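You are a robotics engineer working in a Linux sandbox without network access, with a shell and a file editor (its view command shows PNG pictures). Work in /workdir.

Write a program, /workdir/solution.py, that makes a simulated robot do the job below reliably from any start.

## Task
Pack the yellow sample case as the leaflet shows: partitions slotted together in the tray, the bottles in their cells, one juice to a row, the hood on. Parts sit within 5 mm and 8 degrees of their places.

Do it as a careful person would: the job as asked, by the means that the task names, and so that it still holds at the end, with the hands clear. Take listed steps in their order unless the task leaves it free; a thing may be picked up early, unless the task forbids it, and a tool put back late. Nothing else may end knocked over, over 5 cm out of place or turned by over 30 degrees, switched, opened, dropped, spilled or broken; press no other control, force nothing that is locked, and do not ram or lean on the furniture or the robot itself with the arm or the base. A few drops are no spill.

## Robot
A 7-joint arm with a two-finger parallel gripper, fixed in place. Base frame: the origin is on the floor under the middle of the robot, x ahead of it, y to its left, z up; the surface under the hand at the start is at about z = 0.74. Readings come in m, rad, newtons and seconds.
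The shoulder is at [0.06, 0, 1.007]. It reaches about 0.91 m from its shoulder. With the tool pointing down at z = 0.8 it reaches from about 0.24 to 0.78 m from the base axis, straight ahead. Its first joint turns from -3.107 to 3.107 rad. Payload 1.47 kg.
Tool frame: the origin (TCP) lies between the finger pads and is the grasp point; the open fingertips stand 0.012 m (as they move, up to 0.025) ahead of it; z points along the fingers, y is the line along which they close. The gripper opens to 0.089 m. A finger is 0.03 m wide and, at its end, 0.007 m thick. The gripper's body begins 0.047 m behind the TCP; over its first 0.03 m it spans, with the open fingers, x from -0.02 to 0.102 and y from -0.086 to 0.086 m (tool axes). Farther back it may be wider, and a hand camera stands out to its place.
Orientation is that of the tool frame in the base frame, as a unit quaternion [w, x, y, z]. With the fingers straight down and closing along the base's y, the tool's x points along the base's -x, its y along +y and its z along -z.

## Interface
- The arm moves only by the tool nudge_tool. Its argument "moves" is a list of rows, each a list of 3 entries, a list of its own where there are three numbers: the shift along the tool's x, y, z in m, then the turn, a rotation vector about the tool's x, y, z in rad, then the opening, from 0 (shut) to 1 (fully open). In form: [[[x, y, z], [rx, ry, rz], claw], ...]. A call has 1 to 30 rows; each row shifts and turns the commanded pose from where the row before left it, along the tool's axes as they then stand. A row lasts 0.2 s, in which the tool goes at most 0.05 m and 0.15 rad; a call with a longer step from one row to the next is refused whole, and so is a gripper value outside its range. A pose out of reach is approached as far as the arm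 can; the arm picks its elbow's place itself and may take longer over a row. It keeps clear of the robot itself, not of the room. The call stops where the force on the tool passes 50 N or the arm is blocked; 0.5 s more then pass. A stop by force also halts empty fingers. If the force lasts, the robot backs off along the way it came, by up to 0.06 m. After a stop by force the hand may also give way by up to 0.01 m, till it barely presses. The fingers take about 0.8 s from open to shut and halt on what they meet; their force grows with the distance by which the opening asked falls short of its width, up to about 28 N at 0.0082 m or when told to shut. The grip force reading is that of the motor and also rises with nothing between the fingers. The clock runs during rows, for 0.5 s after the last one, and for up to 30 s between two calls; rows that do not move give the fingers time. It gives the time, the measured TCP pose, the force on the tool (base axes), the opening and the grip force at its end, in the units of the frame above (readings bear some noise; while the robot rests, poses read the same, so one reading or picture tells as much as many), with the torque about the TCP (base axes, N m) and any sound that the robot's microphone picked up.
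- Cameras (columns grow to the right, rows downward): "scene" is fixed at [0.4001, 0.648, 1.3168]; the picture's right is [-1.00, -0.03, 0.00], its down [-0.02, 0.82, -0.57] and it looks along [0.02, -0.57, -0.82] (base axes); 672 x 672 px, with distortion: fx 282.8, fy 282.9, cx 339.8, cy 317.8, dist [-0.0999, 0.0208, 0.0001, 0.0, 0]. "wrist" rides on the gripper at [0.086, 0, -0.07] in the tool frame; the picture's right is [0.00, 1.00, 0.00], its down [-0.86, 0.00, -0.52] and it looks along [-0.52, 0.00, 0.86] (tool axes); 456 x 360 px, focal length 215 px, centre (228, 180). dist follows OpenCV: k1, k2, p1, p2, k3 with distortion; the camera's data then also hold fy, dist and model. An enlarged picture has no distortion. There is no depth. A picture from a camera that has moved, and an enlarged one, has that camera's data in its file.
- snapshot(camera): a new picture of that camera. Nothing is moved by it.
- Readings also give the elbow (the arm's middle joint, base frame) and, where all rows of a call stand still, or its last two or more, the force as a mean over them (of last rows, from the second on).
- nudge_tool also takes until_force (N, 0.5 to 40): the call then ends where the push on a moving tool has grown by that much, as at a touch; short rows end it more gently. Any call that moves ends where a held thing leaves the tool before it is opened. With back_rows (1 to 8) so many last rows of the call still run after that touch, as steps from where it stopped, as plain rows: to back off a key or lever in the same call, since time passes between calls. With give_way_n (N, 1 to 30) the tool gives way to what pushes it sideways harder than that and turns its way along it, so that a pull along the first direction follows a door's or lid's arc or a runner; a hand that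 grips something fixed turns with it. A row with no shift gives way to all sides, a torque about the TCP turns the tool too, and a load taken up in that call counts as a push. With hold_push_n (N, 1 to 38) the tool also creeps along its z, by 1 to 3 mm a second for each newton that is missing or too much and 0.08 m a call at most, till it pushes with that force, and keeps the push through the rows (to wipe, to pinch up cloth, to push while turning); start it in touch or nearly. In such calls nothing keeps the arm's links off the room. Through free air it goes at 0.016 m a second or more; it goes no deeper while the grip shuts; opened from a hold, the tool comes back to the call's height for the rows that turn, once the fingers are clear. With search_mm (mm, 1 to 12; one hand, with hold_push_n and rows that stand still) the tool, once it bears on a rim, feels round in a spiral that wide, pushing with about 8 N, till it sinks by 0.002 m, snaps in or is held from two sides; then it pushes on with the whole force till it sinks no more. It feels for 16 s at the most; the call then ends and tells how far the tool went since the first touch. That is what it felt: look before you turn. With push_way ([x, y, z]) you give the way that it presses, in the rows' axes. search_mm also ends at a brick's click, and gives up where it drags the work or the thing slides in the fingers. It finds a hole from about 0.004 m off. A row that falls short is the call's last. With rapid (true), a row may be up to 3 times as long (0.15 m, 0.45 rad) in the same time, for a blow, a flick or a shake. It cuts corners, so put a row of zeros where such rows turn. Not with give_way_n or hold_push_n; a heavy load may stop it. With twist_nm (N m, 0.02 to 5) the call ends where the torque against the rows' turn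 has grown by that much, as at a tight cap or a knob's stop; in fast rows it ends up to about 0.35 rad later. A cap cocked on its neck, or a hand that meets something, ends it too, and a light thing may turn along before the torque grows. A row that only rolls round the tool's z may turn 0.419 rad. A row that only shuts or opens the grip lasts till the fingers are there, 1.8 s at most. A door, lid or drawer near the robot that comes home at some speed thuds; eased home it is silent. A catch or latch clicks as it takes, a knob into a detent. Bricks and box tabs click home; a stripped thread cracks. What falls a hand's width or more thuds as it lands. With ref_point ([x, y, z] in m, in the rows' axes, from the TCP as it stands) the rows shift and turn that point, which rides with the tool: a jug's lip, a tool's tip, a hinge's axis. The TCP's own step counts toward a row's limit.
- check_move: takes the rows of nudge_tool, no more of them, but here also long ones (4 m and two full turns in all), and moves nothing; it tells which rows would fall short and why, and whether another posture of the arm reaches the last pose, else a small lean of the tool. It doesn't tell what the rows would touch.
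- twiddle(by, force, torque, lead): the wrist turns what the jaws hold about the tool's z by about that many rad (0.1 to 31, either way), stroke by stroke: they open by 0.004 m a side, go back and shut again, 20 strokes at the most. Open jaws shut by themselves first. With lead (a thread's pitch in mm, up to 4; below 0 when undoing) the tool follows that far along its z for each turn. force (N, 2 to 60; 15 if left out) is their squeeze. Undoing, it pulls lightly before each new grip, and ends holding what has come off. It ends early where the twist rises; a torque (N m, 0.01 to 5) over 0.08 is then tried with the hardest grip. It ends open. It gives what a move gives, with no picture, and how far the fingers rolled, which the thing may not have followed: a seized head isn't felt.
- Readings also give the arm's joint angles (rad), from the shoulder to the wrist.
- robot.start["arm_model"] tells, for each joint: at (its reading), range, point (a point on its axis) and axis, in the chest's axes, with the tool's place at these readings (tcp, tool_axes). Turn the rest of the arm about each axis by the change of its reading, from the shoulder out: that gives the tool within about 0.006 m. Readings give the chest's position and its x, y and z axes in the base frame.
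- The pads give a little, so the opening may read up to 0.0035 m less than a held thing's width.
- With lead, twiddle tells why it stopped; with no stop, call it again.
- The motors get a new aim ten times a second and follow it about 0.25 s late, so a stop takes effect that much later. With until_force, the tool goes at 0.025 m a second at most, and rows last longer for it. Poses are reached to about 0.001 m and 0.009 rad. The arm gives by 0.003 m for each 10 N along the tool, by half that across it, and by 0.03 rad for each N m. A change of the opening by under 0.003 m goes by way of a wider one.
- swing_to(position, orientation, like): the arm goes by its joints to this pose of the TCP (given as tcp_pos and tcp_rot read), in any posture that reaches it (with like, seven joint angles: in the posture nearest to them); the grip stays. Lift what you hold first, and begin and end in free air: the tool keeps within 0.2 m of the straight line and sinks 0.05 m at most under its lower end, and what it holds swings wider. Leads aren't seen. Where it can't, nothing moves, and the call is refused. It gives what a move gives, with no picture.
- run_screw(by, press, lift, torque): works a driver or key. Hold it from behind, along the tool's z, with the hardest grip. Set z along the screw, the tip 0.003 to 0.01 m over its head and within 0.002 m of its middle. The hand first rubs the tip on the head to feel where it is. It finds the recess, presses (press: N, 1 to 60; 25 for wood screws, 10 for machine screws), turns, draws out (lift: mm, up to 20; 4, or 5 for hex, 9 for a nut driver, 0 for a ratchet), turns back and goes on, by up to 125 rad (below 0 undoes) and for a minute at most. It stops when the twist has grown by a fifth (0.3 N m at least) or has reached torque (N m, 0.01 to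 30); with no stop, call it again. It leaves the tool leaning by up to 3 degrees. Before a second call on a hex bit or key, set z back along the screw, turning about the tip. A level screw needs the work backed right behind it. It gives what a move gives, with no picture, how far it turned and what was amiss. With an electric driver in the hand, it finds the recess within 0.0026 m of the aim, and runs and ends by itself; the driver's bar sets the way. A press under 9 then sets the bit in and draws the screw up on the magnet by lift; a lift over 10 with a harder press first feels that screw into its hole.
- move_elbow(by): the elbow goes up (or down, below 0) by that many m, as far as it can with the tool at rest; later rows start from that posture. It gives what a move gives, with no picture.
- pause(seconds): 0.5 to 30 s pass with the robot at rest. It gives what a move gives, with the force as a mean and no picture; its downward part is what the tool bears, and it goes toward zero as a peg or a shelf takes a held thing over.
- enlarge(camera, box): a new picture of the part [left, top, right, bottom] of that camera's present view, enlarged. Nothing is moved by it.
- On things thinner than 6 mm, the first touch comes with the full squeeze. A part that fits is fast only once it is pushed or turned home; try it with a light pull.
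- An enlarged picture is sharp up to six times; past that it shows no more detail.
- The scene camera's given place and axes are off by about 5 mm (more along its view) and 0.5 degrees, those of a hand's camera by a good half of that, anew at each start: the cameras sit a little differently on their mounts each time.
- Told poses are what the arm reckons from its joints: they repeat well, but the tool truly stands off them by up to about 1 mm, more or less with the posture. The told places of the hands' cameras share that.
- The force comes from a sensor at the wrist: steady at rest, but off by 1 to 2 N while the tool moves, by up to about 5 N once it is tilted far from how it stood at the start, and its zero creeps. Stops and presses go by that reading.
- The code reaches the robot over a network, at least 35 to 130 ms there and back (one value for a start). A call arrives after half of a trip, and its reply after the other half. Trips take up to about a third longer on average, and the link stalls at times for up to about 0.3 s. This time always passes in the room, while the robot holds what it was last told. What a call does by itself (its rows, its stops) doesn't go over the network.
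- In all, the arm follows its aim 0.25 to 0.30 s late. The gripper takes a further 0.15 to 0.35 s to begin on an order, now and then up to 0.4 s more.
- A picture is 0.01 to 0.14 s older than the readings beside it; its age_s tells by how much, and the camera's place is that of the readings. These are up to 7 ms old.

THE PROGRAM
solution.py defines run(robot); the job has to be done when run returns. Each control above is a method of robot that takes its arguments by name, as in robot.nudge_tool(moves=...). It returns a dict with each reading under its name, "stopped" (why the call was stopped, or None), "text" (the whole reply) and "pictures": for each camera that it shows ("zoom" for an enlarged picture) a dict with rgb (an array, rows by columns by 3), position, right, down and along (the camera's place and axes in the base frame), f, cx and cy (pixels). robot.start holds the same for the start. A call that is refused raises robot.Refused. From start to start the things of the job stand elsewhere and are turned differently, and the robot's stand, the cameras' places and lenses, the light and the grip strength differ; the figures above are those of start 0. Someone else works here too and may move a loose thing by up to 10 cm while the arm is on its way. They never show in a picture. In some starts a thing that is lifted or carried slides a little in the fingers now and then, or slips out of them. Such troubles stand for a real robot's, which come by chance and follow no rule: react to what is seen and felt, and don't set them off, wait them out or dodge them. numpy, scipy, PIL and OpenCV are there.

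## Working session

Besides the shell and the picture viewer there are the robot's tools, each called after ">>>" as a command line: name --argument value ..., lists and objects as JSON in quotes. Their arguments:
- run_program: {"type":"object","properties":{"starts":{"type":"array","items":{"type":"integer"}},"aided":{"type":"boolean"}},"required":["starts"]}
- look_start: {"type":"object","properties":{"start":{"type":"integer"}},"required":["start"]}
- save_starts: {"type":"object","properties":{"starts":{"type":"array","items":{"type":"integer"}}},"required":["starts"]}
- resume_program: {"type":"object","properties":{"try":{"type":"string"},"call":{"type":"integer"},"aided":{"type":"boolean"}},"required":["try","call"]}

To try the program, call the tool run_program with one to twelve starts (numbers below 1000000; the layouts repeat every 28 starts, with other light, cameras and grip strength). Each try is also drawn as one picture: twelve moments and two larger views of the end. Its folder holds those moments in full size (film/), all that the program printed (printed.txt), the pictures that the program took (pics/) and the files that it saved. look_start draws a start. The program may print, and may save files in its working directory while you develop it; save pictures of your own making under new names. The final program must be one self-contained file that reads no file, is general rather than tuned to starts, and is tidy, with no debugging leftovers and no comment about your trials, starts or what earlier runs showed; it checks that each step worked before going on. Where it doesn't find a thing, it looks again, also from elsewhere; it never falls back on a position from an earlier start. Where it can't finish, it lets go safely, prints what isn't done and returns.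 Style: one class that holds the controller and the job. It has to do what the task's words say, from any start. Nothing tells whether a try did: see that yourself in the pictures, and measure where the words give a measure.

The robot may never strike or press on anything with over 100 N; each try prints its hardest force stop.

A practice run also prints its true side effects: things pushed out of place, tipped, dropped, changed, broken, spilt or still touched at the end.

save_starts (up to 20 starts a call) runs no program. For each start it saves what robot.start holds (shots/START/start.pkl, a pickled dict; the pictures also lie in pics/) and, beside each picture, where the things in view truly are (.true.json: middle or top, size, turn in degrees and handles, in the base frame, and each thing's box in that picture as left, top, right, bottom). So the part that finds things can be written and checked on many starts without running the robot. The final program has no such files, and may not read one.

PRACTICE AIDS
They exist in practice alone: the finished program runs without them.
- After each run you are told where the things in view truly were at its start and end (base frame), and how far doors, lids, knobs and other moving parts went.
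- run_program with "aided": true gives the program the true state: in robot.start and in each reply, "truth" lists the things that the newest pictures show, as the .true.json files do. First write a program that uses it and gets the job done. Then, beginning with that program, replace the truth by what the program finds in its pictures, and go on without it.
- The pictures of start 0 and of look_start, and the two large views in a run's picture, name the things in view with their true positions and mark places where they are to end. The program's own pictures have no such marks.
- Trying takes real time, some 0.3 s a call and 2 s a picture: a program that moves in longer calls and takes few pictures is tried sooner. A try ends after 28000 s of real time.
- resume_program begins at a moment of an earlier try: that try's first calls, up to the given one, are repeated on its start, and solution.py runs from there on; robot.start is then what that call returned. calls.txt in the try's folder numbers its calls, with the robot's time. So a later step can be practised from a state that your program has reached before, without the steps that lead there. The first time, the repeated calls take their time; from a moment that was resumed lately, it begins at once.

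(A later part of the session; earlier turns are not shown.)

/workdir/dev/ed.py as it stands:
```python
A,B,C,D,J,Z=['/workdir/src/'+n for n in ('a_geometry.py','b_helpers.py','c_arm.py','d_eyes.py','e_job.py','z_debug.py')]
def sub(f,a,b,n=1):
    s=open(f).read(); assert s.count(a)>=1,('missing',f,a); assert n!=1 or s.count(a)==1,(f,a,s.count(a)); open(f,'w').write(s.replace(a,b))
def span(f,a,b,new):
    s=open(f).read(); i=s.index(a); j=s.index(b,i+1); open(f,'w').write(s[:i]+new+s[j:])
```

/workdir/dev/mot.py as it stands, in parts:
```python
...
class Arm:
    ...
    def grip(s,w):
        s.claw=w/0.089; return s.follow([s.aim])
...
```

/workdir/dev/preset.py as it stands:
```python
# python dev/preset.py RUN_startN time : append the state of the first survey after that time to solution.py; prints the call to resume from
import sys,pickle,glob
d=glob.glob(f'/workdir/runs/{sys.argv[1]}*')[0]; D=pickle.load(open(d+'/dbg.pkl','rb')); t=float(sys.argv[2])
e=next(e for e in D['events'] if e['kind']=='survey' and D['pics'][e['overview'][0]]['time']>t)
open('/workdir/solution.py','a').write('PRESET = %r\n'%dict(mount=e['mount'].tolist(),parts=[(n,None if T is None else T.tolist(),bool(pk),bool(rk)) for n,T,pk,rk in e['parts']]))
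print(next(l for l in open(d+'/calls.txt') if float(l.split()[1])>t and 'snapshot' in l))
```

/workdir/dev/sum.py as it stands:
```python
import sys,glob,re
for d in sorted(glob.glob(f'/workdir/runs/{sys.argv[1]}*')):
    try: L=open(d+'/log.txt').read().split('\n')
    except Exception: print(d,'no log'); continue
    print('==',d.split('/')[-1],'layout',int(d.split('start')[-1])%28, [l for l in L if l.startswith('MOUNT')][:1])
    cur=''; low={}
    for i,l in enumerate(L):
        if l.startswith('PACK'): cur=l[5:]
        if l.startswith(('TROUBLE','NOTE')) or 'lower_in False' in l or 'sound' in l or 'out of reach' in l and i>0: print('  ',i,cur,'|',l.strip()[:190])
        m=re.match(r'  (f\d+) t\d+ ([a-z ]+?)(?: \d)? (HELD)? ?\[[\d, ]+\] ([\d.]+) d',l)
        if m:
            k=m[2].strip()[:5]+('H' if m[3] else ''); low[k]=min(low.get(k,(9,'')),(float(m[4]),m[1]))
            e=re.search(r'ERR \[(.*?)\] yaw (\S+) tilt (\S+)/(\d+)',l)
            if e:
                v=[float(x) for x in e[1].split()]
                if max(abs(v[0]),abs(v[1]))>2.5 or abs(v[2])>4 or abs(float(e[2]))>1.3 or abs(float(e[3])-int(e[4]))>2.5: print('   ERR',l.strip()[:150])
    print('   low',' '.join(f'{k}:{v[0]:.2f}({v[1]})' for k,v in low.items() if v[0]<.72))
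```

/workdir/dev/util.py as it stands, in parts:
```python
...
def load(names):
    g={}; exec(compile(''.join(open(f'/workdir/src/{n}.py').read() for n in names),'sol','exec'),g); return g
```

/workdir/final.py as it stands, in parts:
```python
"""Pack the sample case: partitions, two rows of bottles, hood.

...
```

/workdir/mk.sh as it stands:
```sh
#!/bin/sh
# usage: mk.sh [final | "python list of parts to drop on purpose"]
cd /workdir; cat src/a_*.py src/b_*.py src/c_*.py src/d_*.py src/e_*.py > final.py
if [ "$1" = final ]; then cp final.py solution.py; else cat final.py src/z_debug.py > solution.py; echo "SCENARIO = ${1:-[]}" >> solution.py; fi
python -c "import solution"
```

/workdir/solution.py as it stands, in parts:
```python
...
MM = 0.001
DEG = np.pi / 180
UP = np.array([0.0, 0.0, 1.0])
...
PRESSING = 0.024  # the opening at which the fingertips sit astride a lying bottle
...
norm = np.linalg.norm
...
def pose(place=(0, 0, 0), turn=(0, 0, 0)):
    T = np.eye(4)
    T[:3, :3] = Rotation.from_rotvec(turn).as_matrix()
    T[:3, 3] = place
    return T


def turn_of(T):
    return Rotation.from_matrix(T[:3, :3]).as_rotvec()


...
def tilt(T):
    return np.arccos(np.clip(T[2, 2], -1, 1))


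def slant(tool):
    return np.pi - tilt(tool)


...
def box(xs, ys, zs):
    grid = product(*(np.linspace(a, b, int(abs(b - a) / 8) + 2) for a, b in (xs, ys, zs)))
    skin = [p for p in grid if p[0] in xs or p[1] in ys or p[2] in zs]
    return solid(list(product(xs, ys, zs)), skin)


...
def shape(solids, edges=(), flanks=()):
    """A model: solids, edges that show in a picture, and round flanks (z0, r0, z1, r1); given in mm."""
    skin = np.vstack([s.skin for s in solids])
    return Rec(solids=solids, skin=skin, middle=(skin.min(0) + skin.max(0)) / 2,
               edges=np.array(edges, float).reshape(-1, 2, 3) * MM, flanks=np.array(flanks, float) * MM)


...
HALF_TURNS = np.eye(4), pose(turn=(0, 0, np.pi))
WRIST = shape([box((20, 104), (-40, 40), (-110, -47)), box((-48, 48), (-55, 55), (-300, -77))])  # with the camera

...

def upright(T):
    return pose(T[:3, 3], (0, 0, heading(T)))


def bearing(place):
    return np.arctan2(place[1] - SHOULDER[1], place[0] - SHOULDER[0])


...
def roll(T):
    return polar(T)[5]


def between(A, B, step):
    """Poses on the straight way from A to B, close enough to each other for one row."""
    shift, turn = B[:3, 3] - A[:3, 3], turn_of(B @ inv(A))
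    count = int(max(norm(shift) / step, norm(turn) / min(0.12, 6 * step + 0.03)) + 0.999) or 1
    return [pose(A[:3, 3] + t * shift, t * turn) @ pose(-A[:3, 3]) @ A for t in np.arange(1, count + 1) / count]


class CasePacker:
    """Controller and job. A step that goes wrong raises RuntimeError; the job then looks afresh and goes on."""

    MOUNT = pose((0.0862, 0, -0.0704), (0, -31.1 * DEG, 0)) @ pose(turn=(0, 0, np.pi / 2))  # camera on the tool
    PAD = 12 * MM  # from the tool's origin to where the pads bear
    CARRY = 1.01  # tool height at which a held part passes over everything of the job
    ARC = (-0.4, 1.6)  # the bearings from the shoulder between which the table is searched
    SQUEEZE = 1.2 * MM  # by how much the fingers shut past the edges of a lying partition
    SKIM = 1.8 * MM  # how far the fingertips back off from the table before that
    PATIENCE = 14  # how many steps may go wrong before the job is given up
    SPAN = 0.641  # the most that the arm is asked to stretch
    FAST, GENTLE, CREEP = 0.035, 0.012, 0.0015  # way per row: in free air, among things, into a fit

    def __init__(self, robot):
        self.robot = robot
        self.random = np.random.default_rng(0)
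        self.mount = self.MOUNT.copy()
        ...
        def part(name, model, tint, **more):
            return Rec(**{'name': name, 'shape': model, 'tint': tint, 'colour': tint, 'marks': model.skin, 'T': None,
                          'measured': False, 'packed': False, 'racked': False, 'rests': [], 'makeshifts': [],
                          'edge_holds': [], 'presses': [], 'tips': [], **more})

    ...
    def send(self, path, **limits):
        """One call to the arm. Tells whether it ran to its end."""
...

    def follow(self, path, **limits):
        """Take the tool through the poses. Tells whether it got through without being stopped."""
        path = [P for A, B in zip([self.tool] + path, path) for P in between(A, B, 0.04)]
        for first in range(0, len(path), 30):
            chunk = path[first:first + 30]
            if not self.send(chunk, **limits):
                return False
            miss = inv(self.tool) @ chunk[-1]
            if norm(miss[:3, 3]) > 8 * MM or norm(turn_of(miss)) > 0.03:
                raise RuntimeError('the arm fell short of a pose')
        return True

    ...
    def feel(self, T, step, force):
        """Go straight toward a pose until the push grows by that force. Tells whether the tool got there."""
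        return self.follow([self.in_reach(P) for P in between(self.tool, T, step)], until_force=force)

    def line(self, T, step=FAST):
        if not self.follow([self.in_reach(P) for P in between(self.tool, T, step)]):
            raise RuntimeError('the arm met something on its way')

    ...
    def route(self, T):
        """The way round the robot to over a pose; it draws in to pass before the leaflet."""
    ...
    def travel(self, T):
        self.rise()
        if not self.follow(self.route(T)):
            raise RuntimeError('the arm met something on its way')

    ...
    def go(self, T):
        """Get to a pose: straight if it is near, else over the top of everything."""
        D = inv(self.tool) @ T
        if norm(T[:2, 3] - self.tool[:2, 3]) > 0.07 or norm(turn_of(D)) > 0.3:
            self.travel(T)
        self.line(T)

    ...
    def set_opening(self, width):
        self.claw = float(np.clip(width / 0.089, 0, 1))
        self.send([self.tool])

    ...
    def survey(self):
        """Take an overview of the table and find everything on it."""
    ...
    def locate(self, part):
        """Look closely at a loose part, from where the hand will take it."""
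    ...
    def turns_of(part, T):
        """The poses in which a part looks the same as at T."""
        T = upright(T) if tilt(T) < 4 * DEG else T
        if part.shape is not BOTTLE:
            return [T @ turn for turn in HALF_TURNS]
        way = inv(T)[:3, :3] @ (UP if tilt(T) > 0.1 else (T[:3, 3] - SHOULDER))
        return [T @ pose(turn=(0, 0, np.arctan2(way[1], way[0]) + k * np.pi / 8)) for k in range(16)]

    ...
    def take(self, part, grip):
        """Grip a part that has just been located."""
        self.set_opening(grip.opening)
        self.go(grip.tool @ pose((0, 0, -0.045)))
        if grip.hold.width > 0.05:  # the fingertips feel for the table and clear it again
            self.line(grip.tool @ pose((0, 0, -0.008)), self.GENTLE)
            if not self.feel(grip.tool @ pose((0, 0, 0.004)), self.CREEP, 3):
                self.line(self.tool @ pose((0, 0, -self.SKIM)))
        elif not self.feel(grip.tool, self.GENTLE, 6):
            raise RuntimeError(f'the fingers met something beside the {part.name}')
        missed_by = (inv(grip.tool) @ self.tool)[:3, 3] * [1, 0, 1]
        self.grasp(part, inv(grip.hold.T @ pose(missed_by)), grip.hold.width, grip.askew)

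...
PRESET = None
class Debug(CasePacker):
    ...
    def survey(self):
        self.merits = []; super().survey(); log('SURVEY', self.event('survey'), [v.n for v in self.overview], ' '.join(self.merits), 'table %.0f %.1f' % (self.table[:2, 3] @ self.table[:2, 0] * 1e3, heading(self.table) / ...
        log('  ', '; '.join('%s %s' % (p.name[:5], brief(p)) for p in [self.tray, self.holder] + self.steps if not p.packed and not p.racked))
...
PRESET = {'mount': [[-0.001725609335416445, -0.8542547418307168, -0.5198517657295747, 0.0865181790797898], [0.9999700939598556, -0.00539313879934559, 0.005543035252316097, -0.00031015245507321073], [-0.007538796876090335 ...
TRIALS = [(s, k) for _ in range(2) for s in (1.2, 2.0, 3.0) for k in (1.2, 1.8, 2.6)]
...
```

```bash
cd /workdir && for s in 340 341 342 343; do python dev/sum.py 046_start$s | grep -v "^   ERR" | grep -v "^   low" | cut -c1-150 | sed -E 's/ERR \[.*//; s/^ +[0-9]+ [a-z 0-9]+ t[0-9]+ \| //' | awk '{printf "%s | ", substr($0,1,95)} END {print ""}' | sed -E 's/NOTE +//g; s/partition/p/g' | cut -c1-3500; done
```

```text
== 046_start340 layout 4 ['MOUNT [-3.5 -0.3 -1.2] [-0.6 -0.3 -2.2]'] | test drop long p [ 364.4  494.2 1006.9] | TROUBLE t80 test drop ['put_in'] | stray e2 long p [305, 571, 743] t90 h-131  | ease e3 long p t127 | drag long p [-42.4 -42.4   0. ] slant 0 | stray e4 long p [273, 538, 743] t90 h-130  | ease e5 long p t178 | drag long p [-11.5 -27.7   0. ] slant 0 | stray e6 long p [262, 517, 743] t90 h-130  | ease e7 long p t225 | drag long p [-23.  -55.4   0. ] slant 1 | stray e8 long p [251, 489, 743] t89 h50  | ease e9 long p t272 | drag long p [ -0. -30.   0.] slant 1 | stray e10 long p [253, 478, 743] t89 h-130  | ease e11 long p t319 | drag long p [-21.2 -21.2   0. ] slant 1 | stray e12 long p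 [243, 468, 743] t90 h50  | ease e13 long p t369 | grasp long p slant 0 roll -0.31 stretch 0.457 w 80.1 F 1.8 z 758.8 [ 0.7 -0.5  3. | set_down long p [ -5.7 569.8 741.5] tilt 90 slant 0 | stray e14 long p [-34, 541, 742] t90 h-45  | TROUBLE t432 the long p is not where it seemed to be ['fetch', 'locate', 'locate_stray' | stray e16 long p [240, 471, 743] t89 h50  | ease e17 long p t490 | drag long p [30.  0.  0.] slant 1 | stray e18 long p [261, 471, 743] t89 h-130  | ease e19 long p t539 | drag long p [ 0. 30.  0.] slant 1 | stray e20 long p [264, 493, 743] t89 h-130  | ease e21 long p t587 | set_down orange bottle 2 [639.7 300.5 740. ] tilt 0 slant 0 | stray e22 long p [264, 493, 743] t89 h50  | ease e23 long p t652 | grasp long p slant 1 roll -0.35 stretch 0.402 w 88.9 F 0.0 z 771.7 [ 0.6 -0.1  0. | TROUBLE t677 the fingers missed the long p ['fetch', 'ease', 'ease', 'take', 'grasp', ' | stray e25 long p [265, 493, 743] t89 h50  | ease e26 long p t728 | drag long p [-30.   0.   0.] slant 1 | stray e27 long p [243, 491, 743] t90 h49  | ease e28 long p t776 | drag long p [27.7 11.5  0. ] slant 0 | stray e29 long p [261, 501, 743] t89 h49  | ease e30 long p t825 | grasp long p slant 1 roll -0.38 stretch 0.410 w 88.9 F 0.0 z 755.9 [ 0.5 -0.5 -0. | TROUBLE t848 the fingers missed the long p ['fetch', 'ease', 'ease', 'take', 'grasp', ' | stray e32 long p [261, 501, 742] t89 h49  | ease e33 long p t898 | drag long p [-11.5 -27.7   0. ] slant 1 | stray e34 long p [253, 481, 743] t88 h49  | ease e35 long p t945 | drag long p [-21.2  21.2   0. ] slant 2 | stray e36 long p [239, 494, 743] t89 h49  | ease e37 long p t995 | drag long p [ 11.5 -27.7   0. ] slant 1 | stray e38 long p [249, 473, 743] t89 h50  | ease e39 long p t1042 | grasp long p slant 1 roll -0.35 stretch 0.406 w 88.4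 F 0.1 z 755.4 [ 0.7 -0.4 -0. | TROUBLE t1068 the fingers missed the long p ['fetch', 'ease', 'ease', 'take', 'grasp',  | stray e41 long p [249, 473, 743] t89 h-130  | ease e42 long p t1117 | drag long p [11.5 27.7  0. ] slant 1 | stray e43 long p [262, 495, 743] t90 h-130  | ease e44 long p t1170 | grasp long p slant 0 roll -0.35 stretch 0.404 w 88.9 F 0.1 z 771.7 [ 1.1 -0.5 -0. | TROUBLE t1191 the fingers missed the long p ['fetch', 'ease', 'ease', 'take', 'grasp',  | stray e46 long p [262, 495, 743] t88 h50  | ease e47 long p t1241 | drag long p [-27.7  11.5   0. ] slant 2 | stray e48 long p [244, 502, 743] t90 h50  | ease e49 long p t1288 | drag long p [ 11.5 -27.7   0. ] slant 0 | stray e50 long p [250, 484, 743] t89 h51  | ease e51 long p t1335 | drag long p [ 0. 30.  0.] slant 1 | stray e52 long p [253, 505, 743] t89 h50  | ease e53 long p t1386 | grasp long p slant 0 roll -0.37 stretch 0.409 w 80.3 F 3.6 z 755.8 [ 0.  -0.4  2. | TROUBLE t1412 the long p slipped out of
== 046_start341 layout 5 ['MOUNT [ 2.7 -2.1 -0.9] [ 4.5 -1.4 -0.5]'] | test drop long p [244.4 623.6 999.3] | TROUBLE t80 test drop ['put_in'] | stray e2 long p [195, 596, 743] t88 h-102  | ease e3 long p t134 | drag long p [-27.7  11.5   0. ] slant 2 | stray e4 long p [177, 605, 742] t91 h-103  | ease e5 long p t186 | drag long p [-27.7 -11.5   0. ] slant 1 | stray e6 long p [156, 596, 742] t90 h-103  | ease e7 long p t257 | grasp long p slant 1 roll -0.07 stretch 0.560 w 88.8 F 0.1 z 754.1 [-0.4 -1.   0. | TROUBLE t285 the fingers missed the long p ['fetch', 'ease', 'ease', 'take', 'grasp', ' | stray e9 long p [155, 597, 742] t90 h77  | ease e10 long p t340 | grasp long p slant 0 roll -0.07 stretch 0.559 w 80.0 F 3.7 z 755.5 [-1.3 -1.5  3. | set_down long p [  4.6 559.1 741.5] tilt 90 slant 0 | TROUBLE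 t384 the long p slipped out of the fingers ['fetch', 'ease', 'ease', 'set_down' | stray e12 long p [-26, 528, 742] t90 h134  | grasp long p slant 66 roll 0.48 stretch 0.423 w 3.2 F 25.2 z 774.6 [-1.1 -1.1  2. | test drop short p 2 [ 86.1 656.1 994. ] | TROUBLE t579 test drop ['put_in'] | stray e14 short p 2 [161, 591, 742] t91 h18  | ease e15 short p 2 t634 | grasp short p 2 slant 1 roll -1.11 stretch 0.511 w 88.8 F 0.0 z 754.0 [-1.1 -0.7  | TROUBLE t659 the fingers missed the short p 2 ['fetch', 'ease', 'ease', 'take', 'grasp' | stray e17 short p 2 [161, 591, 742] t90 h18  | ease e18 short p 2 t714 | drag short p 2 [-30.   0.   0.] slant 0 | stray e19 short p 2 [138, 591, 742] t90 h18  | ease e20 short p 2 t762 | drag short p 2 [-27.7 -11.5   0. ] slant 0 | stray e21 short p 2 [116, 584, 742] t92 h19  | ease e22 short p 2 t808 | drag short p 2 [-55.4 -23.    0. ] slant 2 | stray e23 short p 2 [70, 568, 742] t91 h20  | ease e24 short p 2 t860 | grasp short p 2 slant 1 roll 1.89 stretch 0.480 w 80.0 F 3.1 z 755.9 [-0.7 -1.4   | TROUBLE t887 the short p 2 slipped out of the fingers ['fetch', 'ease', 'ease', 'lift', | stray e26 short p 2 [69, 568, 743] t91 h21  | ease e27 short p 2 t942 | grasp short p 2 slant 0 roll 1.91 stretch 0.480 w 80.0 F 3.0 z 756.0 [-0.8 -1.    | TROUBLE t968 the short p 2 slipped out of the fingers ['fetch', 'ease', 'ease', 'lift', | stray e29 short p 2 [70, 568, 742] t91 h22  | ease e30 short p 2 t1021 | grasp short p 2 slant 0 roll 1.93 stretch 0.480 w 80.0 F 3.0 z 755.6 [-0.6 -1.3   | TROUBLE t1044 the short p 2 slipped out of the fingers ['fetch', 'ease', 'ease', 'lift' | stray e32 short p 2 [72, 566, 742] t90 h-156  | ease e33 short p 2 t1098 | drag short p 2 [-27.7 -11.5   0. ] slant 0 | stray e34 short p 2 [50, 559, 742] t90 h24  | ease e35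 short p 2 t1146 | grasp short p 2 slant 0 roll -1.20 stretch 0.476 w 80.5 F 4.7 z 755.1 [-0.5 -6.3  | set_down short p 2 [ 24.8 540.5 741.5] tilt 90 slant 0 | stray e36 short p 2 [-3, 512, 741] t90 h-45  | grasp short p 2 slant 66 roll 0.54 stretch 0.377 w 3.2 F 25.5 z 774.9 [-1.7 -1.8  | test drop orange bottle 2 [ 242.2  506.3 1025.7] | TROUBLE t1338 test drop ['put_in'] | 
== 046_start342 layout 6 ['MOUNT [ 0.1 -0.2  0.1] [-1.9  5.4  4.2]'] | test drop long p [ 473.4  214.3 1006.2] | TROUBLE t80 test drop ['put_in'] | stray e2 long p [499, 220, 772] t96 h25  | ease e3 long p t130 | grasp long p slant 22 roll -0.04 stretch 0.514 w 80.1 F 2.1 z 779.5 [-0.5  0.2  0 | set_down long p [349.2 324.5 741.5] tilt 90 slant 0 | stray e4 long p [309, 324, 742] t90 h90  | grasp long p slant 67 roll 0.40 stretch 0.349 w 3.3 F 24.9 z 773.8 [1.1 0.4 2.9]  | test drop short p 2 [ 406.3  190.3 1029.3] | TROUBLE t321 test drop ['put_in'] | stray e6 short p 2 [548, 283, 783] t90 h-80  | ease e7 short p 2 t371 | set_down orange bottle 1 [ 684.1 -236.5  740. ] tilt 0 slant 0 | stray e8 short p 2 [542, 317, 742] t90 h-79  | ease e9 short p 2 t432 | drag short p 2 [ -0. -30.   0.] slant 0 | stray e10 short p 2 [543, 294, 741] t90 h-79  | ease e11 short p 2 t479 | drag short p 2 [ -0. -60.   0.] slant 0 | stray e12 short p 2 [546, 248, 741] t90 h100  | ease e13 short p 2 t527 | grasp short p 2 slant 0 roll 1.28 stretch 0.472 w 80.1 F 3.9 z 754.0 [-1.6 -0.6   | set_down short p 2 [348.1 322.3 741.5] tilt 90 slant 0 | TROUBLE t554 the short p 2 slipped out of the fingers ['fetch', 'ease', 'ease', 'set_do | stray e15 short p 2 [506, 269, 741] t90 h72  | ease e16 short p 2 t604 | drag short p 2 [ 42.4 -42.4   0. ] slant 1 | stray e17 short p 2 [533, 240, 741] t90 h72  | ease e18 short p 2 t654 |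 grasp short p 2 slant 0 roll 0.79 stretch 0.456 w 80.1 F 5.9 z 754.1 [-2.4 -0.6   | set_down short p 2 [349.1 320.6 741.5] tilt 90 slant 0 | stray e19 short p 2 [309, 322, 742] t90 h-90  | grasp short p 2 slant 66 roll 0.47 stretch 0.309 w 3.5 F 25.2 z 774.9 [ 0.3 -0.1  | lower_in False left 48.0 [-0.5 -0.4  1.1] | test drop orange bottle 2 [ 409.8  130.7 1011.9] | TROUBLE t857 test drop ['put_in'] | stray e21 orange bottle 2 [415, 150, 761] t90 h-171  | TROUBLE t907 the orange bottle 2 is not where it seemed to be ['fetch', 'locate', 'locate_stray | stray e23 orange bottle 2 [416, 148, 761] t90 h-171  | TROUBLE t968 the orange bottle 2 is not where it seemed to be ['fetch', 'locate', 'locate_stray | stray e25 orange bottle 2 [374, 157, 761] t90 h-87  | TROUBLE t1024 the orange bottle 2 is not where it seemed to be ['fetch', 'locate', 'locate_stra | stray e27 orange bottle 2 [415, 150, 761] t90 h-170  | TROUBLE t1083 the orange bottle 2 is not where it seemed to be ['fetch', 'locate', 'locate_stra | stray e29 orange bottle 2 [371, 167, 761] t90 h-88  | TROUBLE t1140 the orange bottle 2 is not where it seemed to be ['fetch', 'locate', 'locate_stra | 
== 046_start343 layout 7 ['MOUNT [-0.3 -1.4  1.7] [-3.9  5.6  5.4]'] | test drop long p [ 203.4  545.3 1016.8] | TROUBLE t75 test drop ['put_in'] | stray e2 long p [213, 548, 742] t91 h-49  | ease e3 long p t122 | set_down apple bottle 3 [518.  421.1 740. ] tilt 0 slant 0 | stray e4 long p [212, 548, 742] t90 h130  | ease e5 long p t180 | set_down orange bottle 1 [716.4 124.4 740. ] tilt 0 slant 0 | stray e6 long p [212, 548, 742] t90 h-49  | ease e7 long p t242 | drag long p [-23.  -55.4   0. ] slant 0 | stray e8 long p [203, 510, 743] t88 h130  | ease e9 long p t294 | drag long p [27.7 11.5  0. ] slant 2 | stray e10 long p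 [221, 517, 742] t90 h129  | ease e11 long p t345 | grasp long p slant 1 roll -2.16 stretch 0.465 w 88.8 F 0.0 z 760.3 [0.2 0.1 0. ]  | TROUBLE t374 the fingers missed the long p ['fetch', 'ease', 'ease', 'take', 'grasp', ' | stray e13 long p [226, 521, 742] t89 h-51  | ease e14 long p t425 | grasp long p slant 0 roll -2.15 stretch 0.475 w 80.4 F 3.3 z 755.7 [1.6 0.7 5.8]  | TROUBLE t452 the long p slipped out of the fingers ['fetch', 'ease', 'ease', 'lift', 'l | stray e16 long p [225, 519, 742] t90 h129  | ease e17 long p t508 | grasp long p slant 0 roll -2.15 stretch 0.471 w 80.0 F 4.8 z 755.9 [-0.3  0.3  3. | set_down long p [560.3   4.8 741.5] tilt 90 slant 0 | stray e18 long p [533, -23, 742] t90 h-45  | grasp long p slant 65 roll -0.58 stretch 0.349 w 3.6 F 19.1 z 774.9 [-0.2  0.8  2 | test drop short p 2 [ 289.6  408.1 1026.9] | TROUBLE t709 test drop ['put_in'] | stray e20 short p 2 [283, 467, 743] t90 h-140  | ease e21 short p 2 t759 | drag short p 2 [-42.4  42.4   0. ] slant 0 | stray e22 short p 2 [259, 493, 742] t92 h-140  | ease e23 short p 2 t806 | grasp short p 2 slant 2 roll -0.47 stretch 0.469 w 88.8 F 0.1 z 755.2 [0.1 0.1 0. | TROUBLE t828 the fingers missed the short p 2 ['fetch', 'ease', 'ease', 'take', 'grasp' | stray e25 short p 2 [258, 493, 742] t89 h40  | ease e26 short p 2 t878 | grasp short p 2 slant 1 roll -0.48 stretch 0.475 w 88.3 F 0.1 z 760.2 [ 0.   0.   | TROUBLE t901 the fingers missed the short p 2 ['fetch', 'ease', 'ease', 'take', 'grasp' | stray e28 short p 2 [261, 491, 743] t90 h-141  | ease e29 short p 2 t950 | drag short p 2 [-27.7  11.5   0. ] slant 0 | stray e30 short p 2 [241, 498, 743] t90 h-142  | ease e31 short p 2 t995 | grasp short p 2 slant 0 roll -0.53 stretch 0.481 w 80.0 F 4.3 z 755.9 [-0.9  0.8  | TROUBLE t1025 the short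 p 2 slipped out of the fingers ['fetch', 'ease', 'ease', 'lift' | stray e33 short p 2 [240, 498, 742] t90 h38  | ease e34 short p 2 t1070 | grasp short p 2 slant 0 roll -0.53 stretch 0.482 w 80.0 F 1.9 z 755.7 [-1.4  0.7  | TROUBLE t1094 the short p 2 slipped out of the fingers ['fetch', 'ease', 'ease', 'lift' | stray e36 short p 2 [241, 496, 742] t90 h38  | ease e37 short p 2 t1143 | grasp short p 2 slant 0 roll -0.54 stretch 0.481 w 80.0 F 5.3 z 755.6 [ 0.4 -0.5  | set_down short p 2 [562.2   4.3 741.5] tilt 90 slant 0 | TROUBLE t1181 the short p 2 slipped out of the fingers ['fetch', 'ease', 'ease', 'set_d | 
```

```bash
cd /workdir && grep -B4 "z 771.7\|z 760.[23]" runs/046_start34[03]/log.txt | cut -d/ -f3 | cut -c1-200; grep -i "hardest" runs/046*/*.txt | head
```

```text
log.txt-  f24 t652 long partition  [55, 56, 57] 0.93 d [-0.2 -0.5  0. ] [ -0.   -0.2 179.9] ERR [0.1 2.2 0.4] yaw 0.0 tilt 89.0
log.txt-NOTE stray e22 long partition [264, 493, 743] t89 h50 ERR [0.1 2.2 0.4] yaw 0.0 tilt 89.0
log.txt-NOTE ease e23 long partition t652
log.txt-   t673 ['stopped in row 2: the force on the tool changed by'] [225.8 448.9 769.9] [0.5 0.  0.1]
log.txt:NOTE  grasp long partition slant 1 roll -0.35 stretch 0.402 w 88.9 F 0.0 z 771.7 [ 0.6 -0.1  0.1] q [ 0.   0.4 -0.   2.2  0.   0.6  0.4]
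--
log.txt-  f33 t1170 long partition  [100, 101, 102] 0.94 d [ 3.7 -0.2  5. ] [-0.6 -0.6  0.1] ERR [-0.3 -1.6 -0.1] yaw 0.0 tilt 89.7
log.txt-NOTE stray e43 long partition [262, 495, 743] t90 h-130 ERR [-0.3 -1.6 -0.1] yaw 0.0 tilt 89.7
log.txt-NOTE ease e44 long partition t1170
log.txt-   t1187 ['stopped in row 3: the force on the tool changed by'] [222.5 451.7 769.8] [ 0.9 -0.4  0.3]
log.txt:NOTE  grasp long partition slant 0 roll -0.35 stretch 0.404 w 88.9 F 0.1 z 771.7 [ 1.1 -0.5 -0.1] q [-0.2  0.4  0.2  2.2 -0.2  0.6  0.5]
--
log.txt-NOTE stray e10 long partition [221, 517, 742] t90 h129 ERR [-0.5 -1.2  0.1] yaw 0.0 tilt 90.5
log.txt-NOTE ease e11 long partition t345
log.txt-   t369 ['stopped in row 8: the force on the tool changed by'] [221.4 517.4 752.9] [0.3 0.2 0.8]
log.txt-   t372 ['stopped in row 1: the held thing left the tool; th'] [221.9 518.4 760.3] [ 0.4  0.1 -0.1]
log.txt:NOTE  grasp long partition slant 1 roll -2.16 stretch 0.465 w 88.8 F 0.0 z 760.3 [0.2 0.1 0. ] q [ 0.1  0.5 -0.1  2.   0.1  0.6  2.1]
--
log.txt-NOTE stray e25 short partition 2 [258, 493, 742] t89 h40 ERR [-0.   1.2  0.4] yaw 0.0 tilt 89.3
log.txt-NOTE ease e26 short partition 2 t878
log.txt-   t895 ['stopped in row 8: the force on the tool changed by'] [270.6 503.1 752.5] [0.1 0.5 0.3]
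log.txt-   t898 ['stopped in row 1: the held thing left the tool; th'] [269.9 505.9 759.9] [ 0.2  0.1 -0.2]
log.txt:NOTE  grasp short partition 2 slant 1 roll -0.48 stretch 0.475 w 88.3 F 0.1 z 760.2 [ 0.   0.  -0.3] q [-0.1  0.6  0.1  1.9 -0.1  0.7  0.5]
```

```bash
cd /workdir && cat > dev/pp.py <<'E'
# python dev/pp.py RUN_startN n1 n2 ... -> /tmp/s.png (raw pictures of the debug record)
import sys,pickle,glob,cv2,numpy as np
d=glob.glob(f'/workdir/runs/{sys.argv[1]}*')[0]; D=pickle.load(open(d+'/dbg.pkl','rb'))
ims=[cv2.resize(cv2.imdecode(D['pics'][int(n)]['rgb'],1)[...,::-1],(570,450)) for n in sys.argv[2:]]
while len(ims)%3 and len(ims)>3: ims.append(ims[0]*0)
cv2.imwrite('/tmp/s.png',np.vstack([np.hstack(ims[i:i+3]) for i in range(0,len(ims),3)]))
for t in D['pics'][int(sys.argv[2])]['truth']: print(t['name'],np.round(np.array(t['centre'])*1e3),t['yaw'],t['tilt'])
E
python dev/pp.py 046_start340 55 56 57; grep -A1 "^SURVEY e24" runs/046_start340/log.txt | cut -c1-600
```

```text
shelf tray [372. 464. 765.] 50.0 0
long partition [264. 493. 741.] -130.0 90
short partition [ -2. 649. 786.] -28.0 2
short partition [ 20. 691. 786.] -28.0 2
orange juice bottle [640. 301. 796.] 67.0 0
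orange juice bottle [204. 589. 796.] 36.0 0
orange juice bottle [179. 397. 796.] 106.0 0
apple juice bottle [329. 259. 796.] 67.0 0
apple juice bottle [267. 319. 796.] -61.0 0
apple juice bottle [461. 306. 796.] -68.0 0
case hood [466. 154. 805.] -46.0 0
leaflet [476. 705. 873.] -46.0 0
partition holder [ 20. 690. 752.] -28.0 0
SURVEY e24 [58, 59, 60, 61, 62, 63] y79 y91 y92 b73 g50 g0 g50 g0 g49 g0 o88 o37 o86 o37 o81 o2 S75 table 349 45.0
   tray [372, 464, 765] t0 h-130; holde [21, 693, 752] t0 h-30; long  [269, 490, 747] t83 h50; orang [178, 399, 796] t0 h118; orang [202, 590, 796] t0 h-94; orang [643, 300, 796] t0 h174; apple [270, 319, 796] t0 h99; apple [459, 307, 796] t0 h-27; apple [328, 257, 796] t0 h-85; hood [456, 142, 794] t90 h-48
```

View /tmp/s.png

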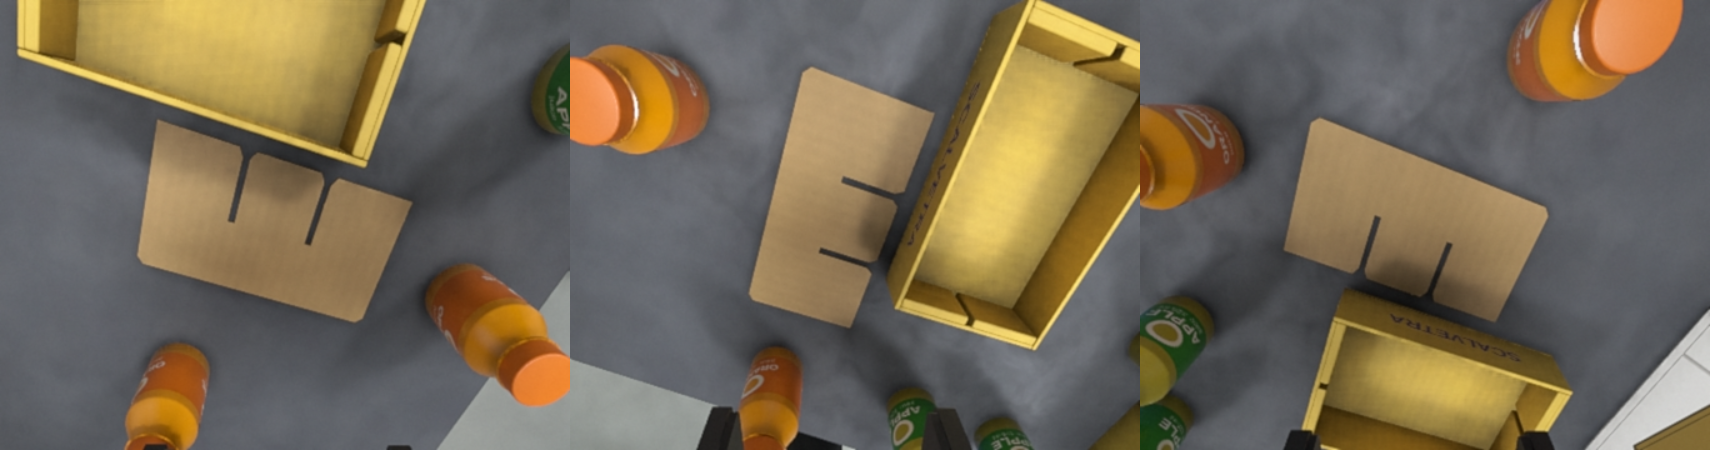

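```bash
cd /workdir && ls runs/046_start340/film; ls start0/pics; python - <<'E'
import cv2
im=cv2.imread('/workdir/start0/pics/000_scene.png'); print(im.shape)
cv2.imwrite('/tmp/s.png',cv2.resize(im[0:400,130:530],None,fx=2.5,fy=2.5,interpolation=cv2.INTER_CUBIC))
E
```

```text
00_0s.png
01_50s.png
02_102s.png
03_171s.png
04_281s.png
05_431s.png
06_597s.png
07_776s.png
08_955s.png
09_1184s.png
10_1459s.png
11_1779s.png
000_scene.json
000_scene.png
000_wrist.json
000_wrist.png
(672, 672, 3)
```

View /tmp/s.png

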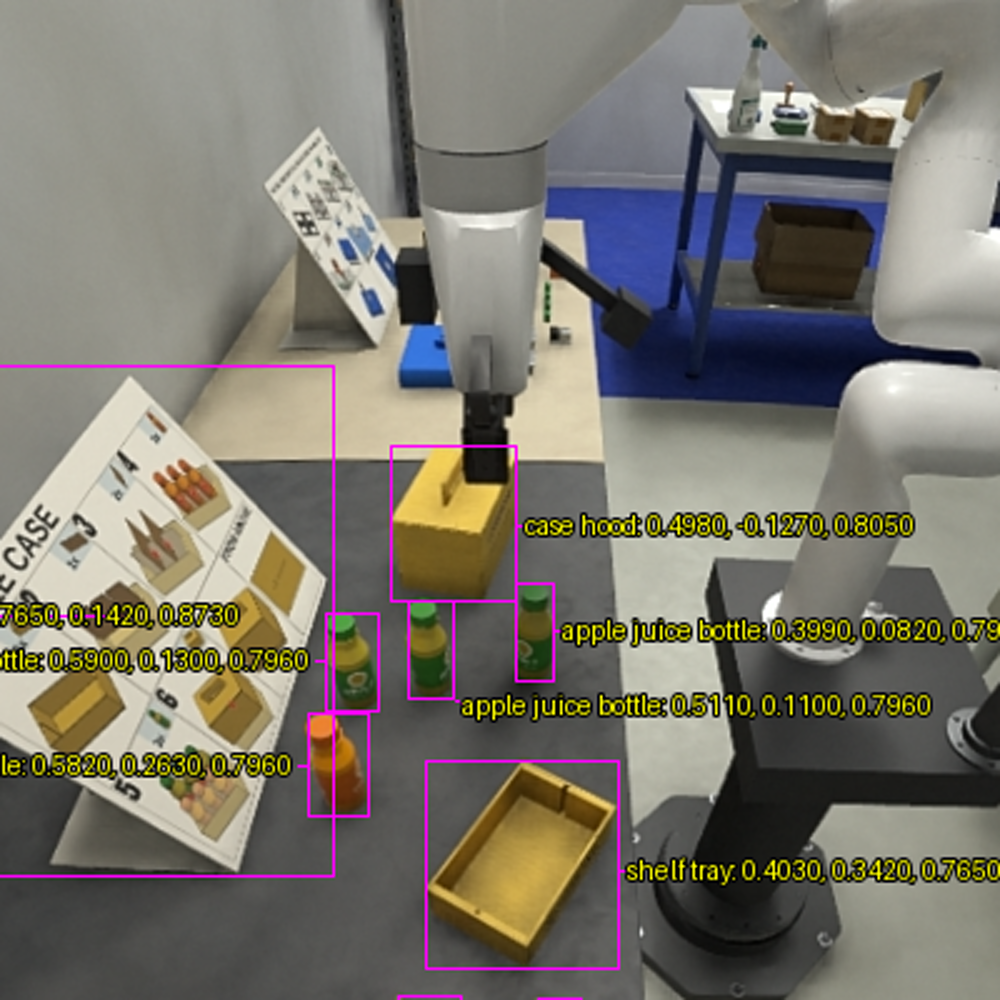

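```bash
cd /workdir && python - <<'E'
import cv2,json,numpy as np
c=json.load(open('start0/pics/000_scene.json')); print({k:c[k] for k in c if k not in('rgb',)})
K=np.array([[c['f'],0,c['cx']],[0,c.get('fy',c['f']),c['cy']],[0,0,1]]); R=np.array([c['right'],c['down'],c['along']]).T; p=np.array(c['position'])
tcp=np.array([0.4352,0.1391,1.0522])
for name,(u,v) in dict(box_tl=(397,250),box_bl=(401,322),box_br=(435,322),box_mid=(396,264),cam_r=(652,316),cam_b=(632,346),ring_l=(416,150),ring_r=(546,145),ringb_l=(424,208),body_bl=(455,390),body_br=(527,390),tip_l=(467,482),tip_r=(508,482)).items():
    n=cv2.undistortPoints(np.array([[[130+u/2.5,v/2.5]]]),K,np.array(c['dist']))[0,0]; d=R@np.r_[n,1]
    print(name,[(np.round((tcp-(p+d*(tcp[1]+dy-p[1])/d[1]))[[0,2]]*1e3)).tolist() for dy in (-.02,0,.02,.045)])
E
```

```text
{'position': [0.4001, 0.648, 1.3168], 'right': [-0.9996, -0.0283, 0.0], 'down': [-0.0233, 0.8226, -0.5681], 'along': [0.0161, -0.5678, -0.823], 'f': 282.8, 'cx': 339.8, 'cy': 317.8, 'fy': 282.9, 'dist': [-0.0999, 0.0208, 0.0001, 0.0, 0], 'model': 'radial', 'age_s': 0.103}
box_tl [[-62.0, -112.0], [-58.0, -118.0], [-55.0, -123.0], [-50.0, -131.0]]
box_bl [[-65.0, -67.0], [-61.0, -75.0], [-57.0, -82.0], [-53.0, -92.0]]
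box_br [[-41.0, -67.0], [-39.0, -75.0], [-36.0, -82.0], [-32.0, -91.0]]
box_mid [[-64.0, -104.0], [-60.0, -110.0], [-56.0, -116.0], [-52.0, -123.0]]
cam_r [[107.0, -73.0], [104.0, -80.0], [101.0, -88.0], [98.0, -97.0]]
cam_b [[95.0, -53.0], [93.0, -61.0], [91.0, -69.0], [88.0, -79.0]]
ring_l [[-44.0, -165.0], [-41.0, -168.0], [-38.0, -172.0], [-34.0, -177.0]]
ring_r [[33.0, -167.0], [33.0, -171.0], [33.0, -174.0], [33.0, -179.0]]
ringb_l [[-42.0, -135.0], [-39.0, -140.0], [-36.0, -145.0], [-33.0, -151.0]]
body_bl [[-31.0, -20.0], [-29.0, -29.0], [-26.0, -38.0], [-23.0, -50.0]]
body_br [[22.0, -20.0], [22.0, -29.0], [23.0, -39.0], [24.0, -50.0]]
tip_l [[-27.0, 56.0], [-24.0, 43.0], [-22.0, 31.0], [-19.0, 16.0]]
tip_r [[7.0, 55.0], [8.0, 43.0], [9.0, 31.0], [10.0, 16.0]]
```

```bash
cd /workdir && export OMP_NUM_THREADS=1 && PYTHONPATH=dev python - <<'E'
from ed import *
sub(A,"WRIST = shape([box((20, 104), (-40, 40), (-110, -47)), box((-48, 48), (-55, 55), (-300, -77))])  # with the camera",
"""WRIST = shape([box((-48, 48), (-55, 55), (-300, -77)), box((20, 104), (-40, 40), (-110, -47)),
               box((-62, -20), (-28, 28), (-130, -77))])  # with the camera and the gripper's plug""")
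span(B,"def upright(T):","def bearing(place):",'''def levelled(T):
    """The pose, with an axis that is nearly plumb made quite plumb."""
    axis = T[:3, abs(T[2, :3]).argmax()]
    turn = np.cross(axis, UP) * np.sign(axis[2])
    return pose(T[:3, 3], turn) @ pose(-T[:3, 3]) @ T if norm(turn) < 4 * DEG else T


''')
sub(J,"T = upright(T) if tilt(T) < 4 * DEG else T","T = levelled(T)")
sub(C,"SQUEEZE = 1.2 * MM","SQUEEZE = 2.2 * MM")
sub(C,"SKIM = 1.8 * MM","SKIM = 1.2 * MM")
sub(C,'''    def follow(self, path, **limits):''','''    def follow(self, path, slack=1, **limits):''')
sub(C,'''if norm(miss[:3, 3]) > 8 * MM or norm(turn_of(miss)) > 0.03:''','''if norm(miss[:3, 3]) > 4 * MM * (1 + slack) or norm(turn_of(miss)) > 0.03 * slack:''')
sub(C,"if not self.follow(self.route(T)):","if not self.follow(self.route(T), slack=4):")
sub(J,"if not self.feel(grip.tool @ pose((0, 0, 0.004)), self.CREEP, 3):","if not self.feel(grip.tool @ pose((0, 0, 0.006)), self.CREEP, 3):")
E
grep -n "upright(" src/*.py dev/*.py
cat > dev/x_drag.py <<'E'

def run(robot):
    d = Debug(robot); d.dice = np.random.default_rng(0); d.DROPS = []
    d.mount, d.mishaps = np.array(PRESET['mount']), 1
    for p, (n, T, pk, rk) in zip([d.tray, d.holder] + d.steps, PRESET['parts']):
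        p.packed, p.racked = pk, rk
        if p in (d.tray, d.holder): p.T, p.measured = np.array(T), True
    d.survey(); part = next(p for p in d.cards if not p.packed); d.mishaps = 0
    d.locate(part)
    def true():
        t = robot.snapshot(camera='wrist')['truth']; c = [t for t in t if t['name'] == part.name.rstrip(' 12')]
        return np.array(min(c, key=lambda t: norm(t['centre'] - d.tool[:3, 3]))['centre']) * 1e3
    tools = [T @ way for T in d.turns_of(part, part.T) for way in part.presses[:4]]
    tool = min((T for T in tools if slant(T) < .1), key=lambda T: abs(roll(T)))
    d.set_opening(PRESSING); d.go(tool @ pose((0, 0, -0.045))); sign = 1
    for push, still, step, ax in TRIALS:
        a = true(); d.line(pose(np.r_[a[:2] / 1e3 - tool[:2, 3], 0]) @ tool @ pose((0, 0, -0.006)), d.GENTLE)
        d.feel(d.tool @ pose((0, 0, 0.011)), d.CREEP, 2); t0 = d.tool.copy()
        shift = sign * 0.04 * tool[:3, ax]; sign = -sign
        if still: d.send([t0] * still, hold_push_n=push)
        F0 = d.force.copy(); t1 = d.tool.copy()
        d.follow(between(d.tool, pose(shift) @ d.tool, step), slack=4, hold_push_n=push); F = d.force.copy(); t2 = d.tool.copy()
        d.line(d.tool @ pose((0, 0, -0.01)), d.CREEP)
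        print(push, still, step, ax, 'moved %.1f tool %.1f' % (norm((true() - a)[:2]), norm((t2 - t0)[:2, 3]) * 1e3), F0, F, 'z %.1f %.1f %.1f' % (t0[2, 3] * 1e3, t1[2, 3] * 1e3, t2[2, 3] * 1e3))
E
./mk.sh && python dev/preset.py 046_start343 1030 && cat dev/x_drag.py >> solution.py && echo "TRIALS=[(p,s,st,ax) for ax in (0,1) for p,s,st in ((4,0,.003),(4,5,.003),(2,5,.003),(8,5,.003),(4,5,.0012),(4,5,.007))]" >> solution.py
```

```text
dev/t2.py:6:    q=r.mk(f['name'],upright(f['T'])); q.T[:3,3]=np.array(t['centre'])-[0,0,.04]
638 1032.0 s snapshot
```

>>> resume_program --try "046_start343" --call 638 --aided true

```text
start 343: the program ran to its end; ended at 1217 s after 123 calls; force stops 0; side effects: none; picture: runs/048_start343/film.png
truly, at the start (base frame, m): shelf tray middle [0.31, 0.333, 0.765], turned 129.0 degrees; long partition middle [0.12, 0.633, 0.786], turned -60.0 degrees; short partition middle [0.038, 0.585, 0.786], turned -60.0 degrees; short partition middle [0.079, 0.609, 0.786], turned -60.0 degrees; orange juice bottle middle [0.151, 0.721, 0.796], turned -142.0 degrees; orange juice bottle middle [0.162, 0.512, 0.796], turned -41.0 degrees; orange juice bottle middle [0.085, 0.474, 0.796], turned 124.0 degrees; apple juice bottle middle [0.309, 0.517, 0.796], turned 103.0 degrees; apple juice bottle middle [0.63, 0.378, 0.796], turned 45.0 degrees; apple juice bottle middle [0.386, 0.435, 0.796], turned 23.0 degrees; case hood middle [0.53, 0.203, 0.805], turned 92.0 degrees
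truly, at the end (base frame, m): shelf tray middle [0.31, 0.333, 0.765], turned 129.0 degrees; long partition middle [0.311, 0.332, 0.783], turned 129.0 degrees; short partition middle [0.241, 0.502, 0.741], turned -139.0 degrees; short partition middle [0.296, 0.351, 0.783], turned -141.0 degrees; orange juice bottle middle [0.151, 0.721, 0.796], turned -142.0 degrees; orange juice bottle middle [0.717, 0.125, 0.796], turned -109.0 degrees; orange juice bottle middle [0.085, 0.474, 0.796], turned 124.0 degrees; apple juice bottle middle [0.518, 0.42, 0.796], turned 81.0 degrees; apple juice bottle middle [0.63, 0.378, 0.796], turned 45.0 degrees; apple juice bottle middle [0.386, 0.435, 0.796], turned 23.0 degrees; case hood middle [0.53, 0.203, 0.805], turned 92.0 degrees; partition holder middle [0.076, 0.607, 0.752], turned -60.0 degrees; leaflet middle [0.512, 0.659, 0.873], turned -32.0 degrees
4 0 0.003 0 moved 33.4 tool 40.3 [ 0.  -0.2  0.7] [-0.9 -0.7  2.9] z 768.3 768.3 768.1
4 5 0.003 0 moved 32.4 tool 41.4 [ 0.6 -0.6  3.7] [1.3 0.4 3.9] z 768.1 768.0 768.0
2 5 0.003 0 moved 24.8 tool 40.6 [0.6 0.8 2.5] [-0.9  0.   2.7] z 768.2 768.1 768.0
8 5 0.003 0 moved 34.4 tool 37.2 [-0.5 -1.9  7.9] [2.5 1.8 7.6] z 768.1 767.8 767.9
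4 5 0.0012 0 moved 34.8 tool 40.2 [-0.5 -1.5  4.2] [-2.1 -1.1  5.2] z 768.1 768.0 768.1
4 5 0.007 0 moved 28.6 tool 39.8 [-0.7 -1.4  4.3] [1.  1.  4.7] z 768.3 768.0 768.2
4 0 0.003 1 moved 27.7 tool 41.0 [-0.2  0.2  0.7] [-0.8  1.2  3.3] z 768.1 768.1 768.0
4 5 0.003 1 moved 28.6 tool 40.3 [-1.1 -0.2  3.8] [ 0.9 -0.5  3.2] z 768.2 768.1 768.0
2 5 0.003 1 moved 23.3 tool 40.9 [-0.4  0.5  2.4] [-0.8  0.7  2.6] z 768.2 768.1 768.1
8 5 0.003 1 moved 29.2 tool 40.0 [-1.4 -2.2  7.5] [ 1.8 -2.3  8.5] z 768.1 768.1 767.9
4 5 0.0012 1 moved 29.1 tool 39.2 [-0.3 -0.8  3.4] [-1.3  0.7  3.3] z 768.3 768.2 768.0
4 5 0.007 1 moved 18.6 tool 40.4 [-0.5 -0.3  3.8] [ 0.7 -0.9  3.4] z 768.3 768.2 767.8
```

```bash
cd /workdir && grep -h "NOTE drag\|NOTE stray" runs/04[2-5]*/log.txt | grep -B1 -A1 "NOTE drag" | cut -c1-100
```

```text
NOTE stray e1 hood [564, 286, 794] t88 h147 ERR [ 0.3 -0.3 -0.5] yaw 0.0 tilt 87.7/90 f0
NOTE drag hood [-67.3  43.2  -0. ] slant 2
NOTE stray e3 hood [497, 327, 794] t88 h146 ERR [-0.1 -0.1 -0.6] yaw 0.0 tilt 87.6/90 f1
```

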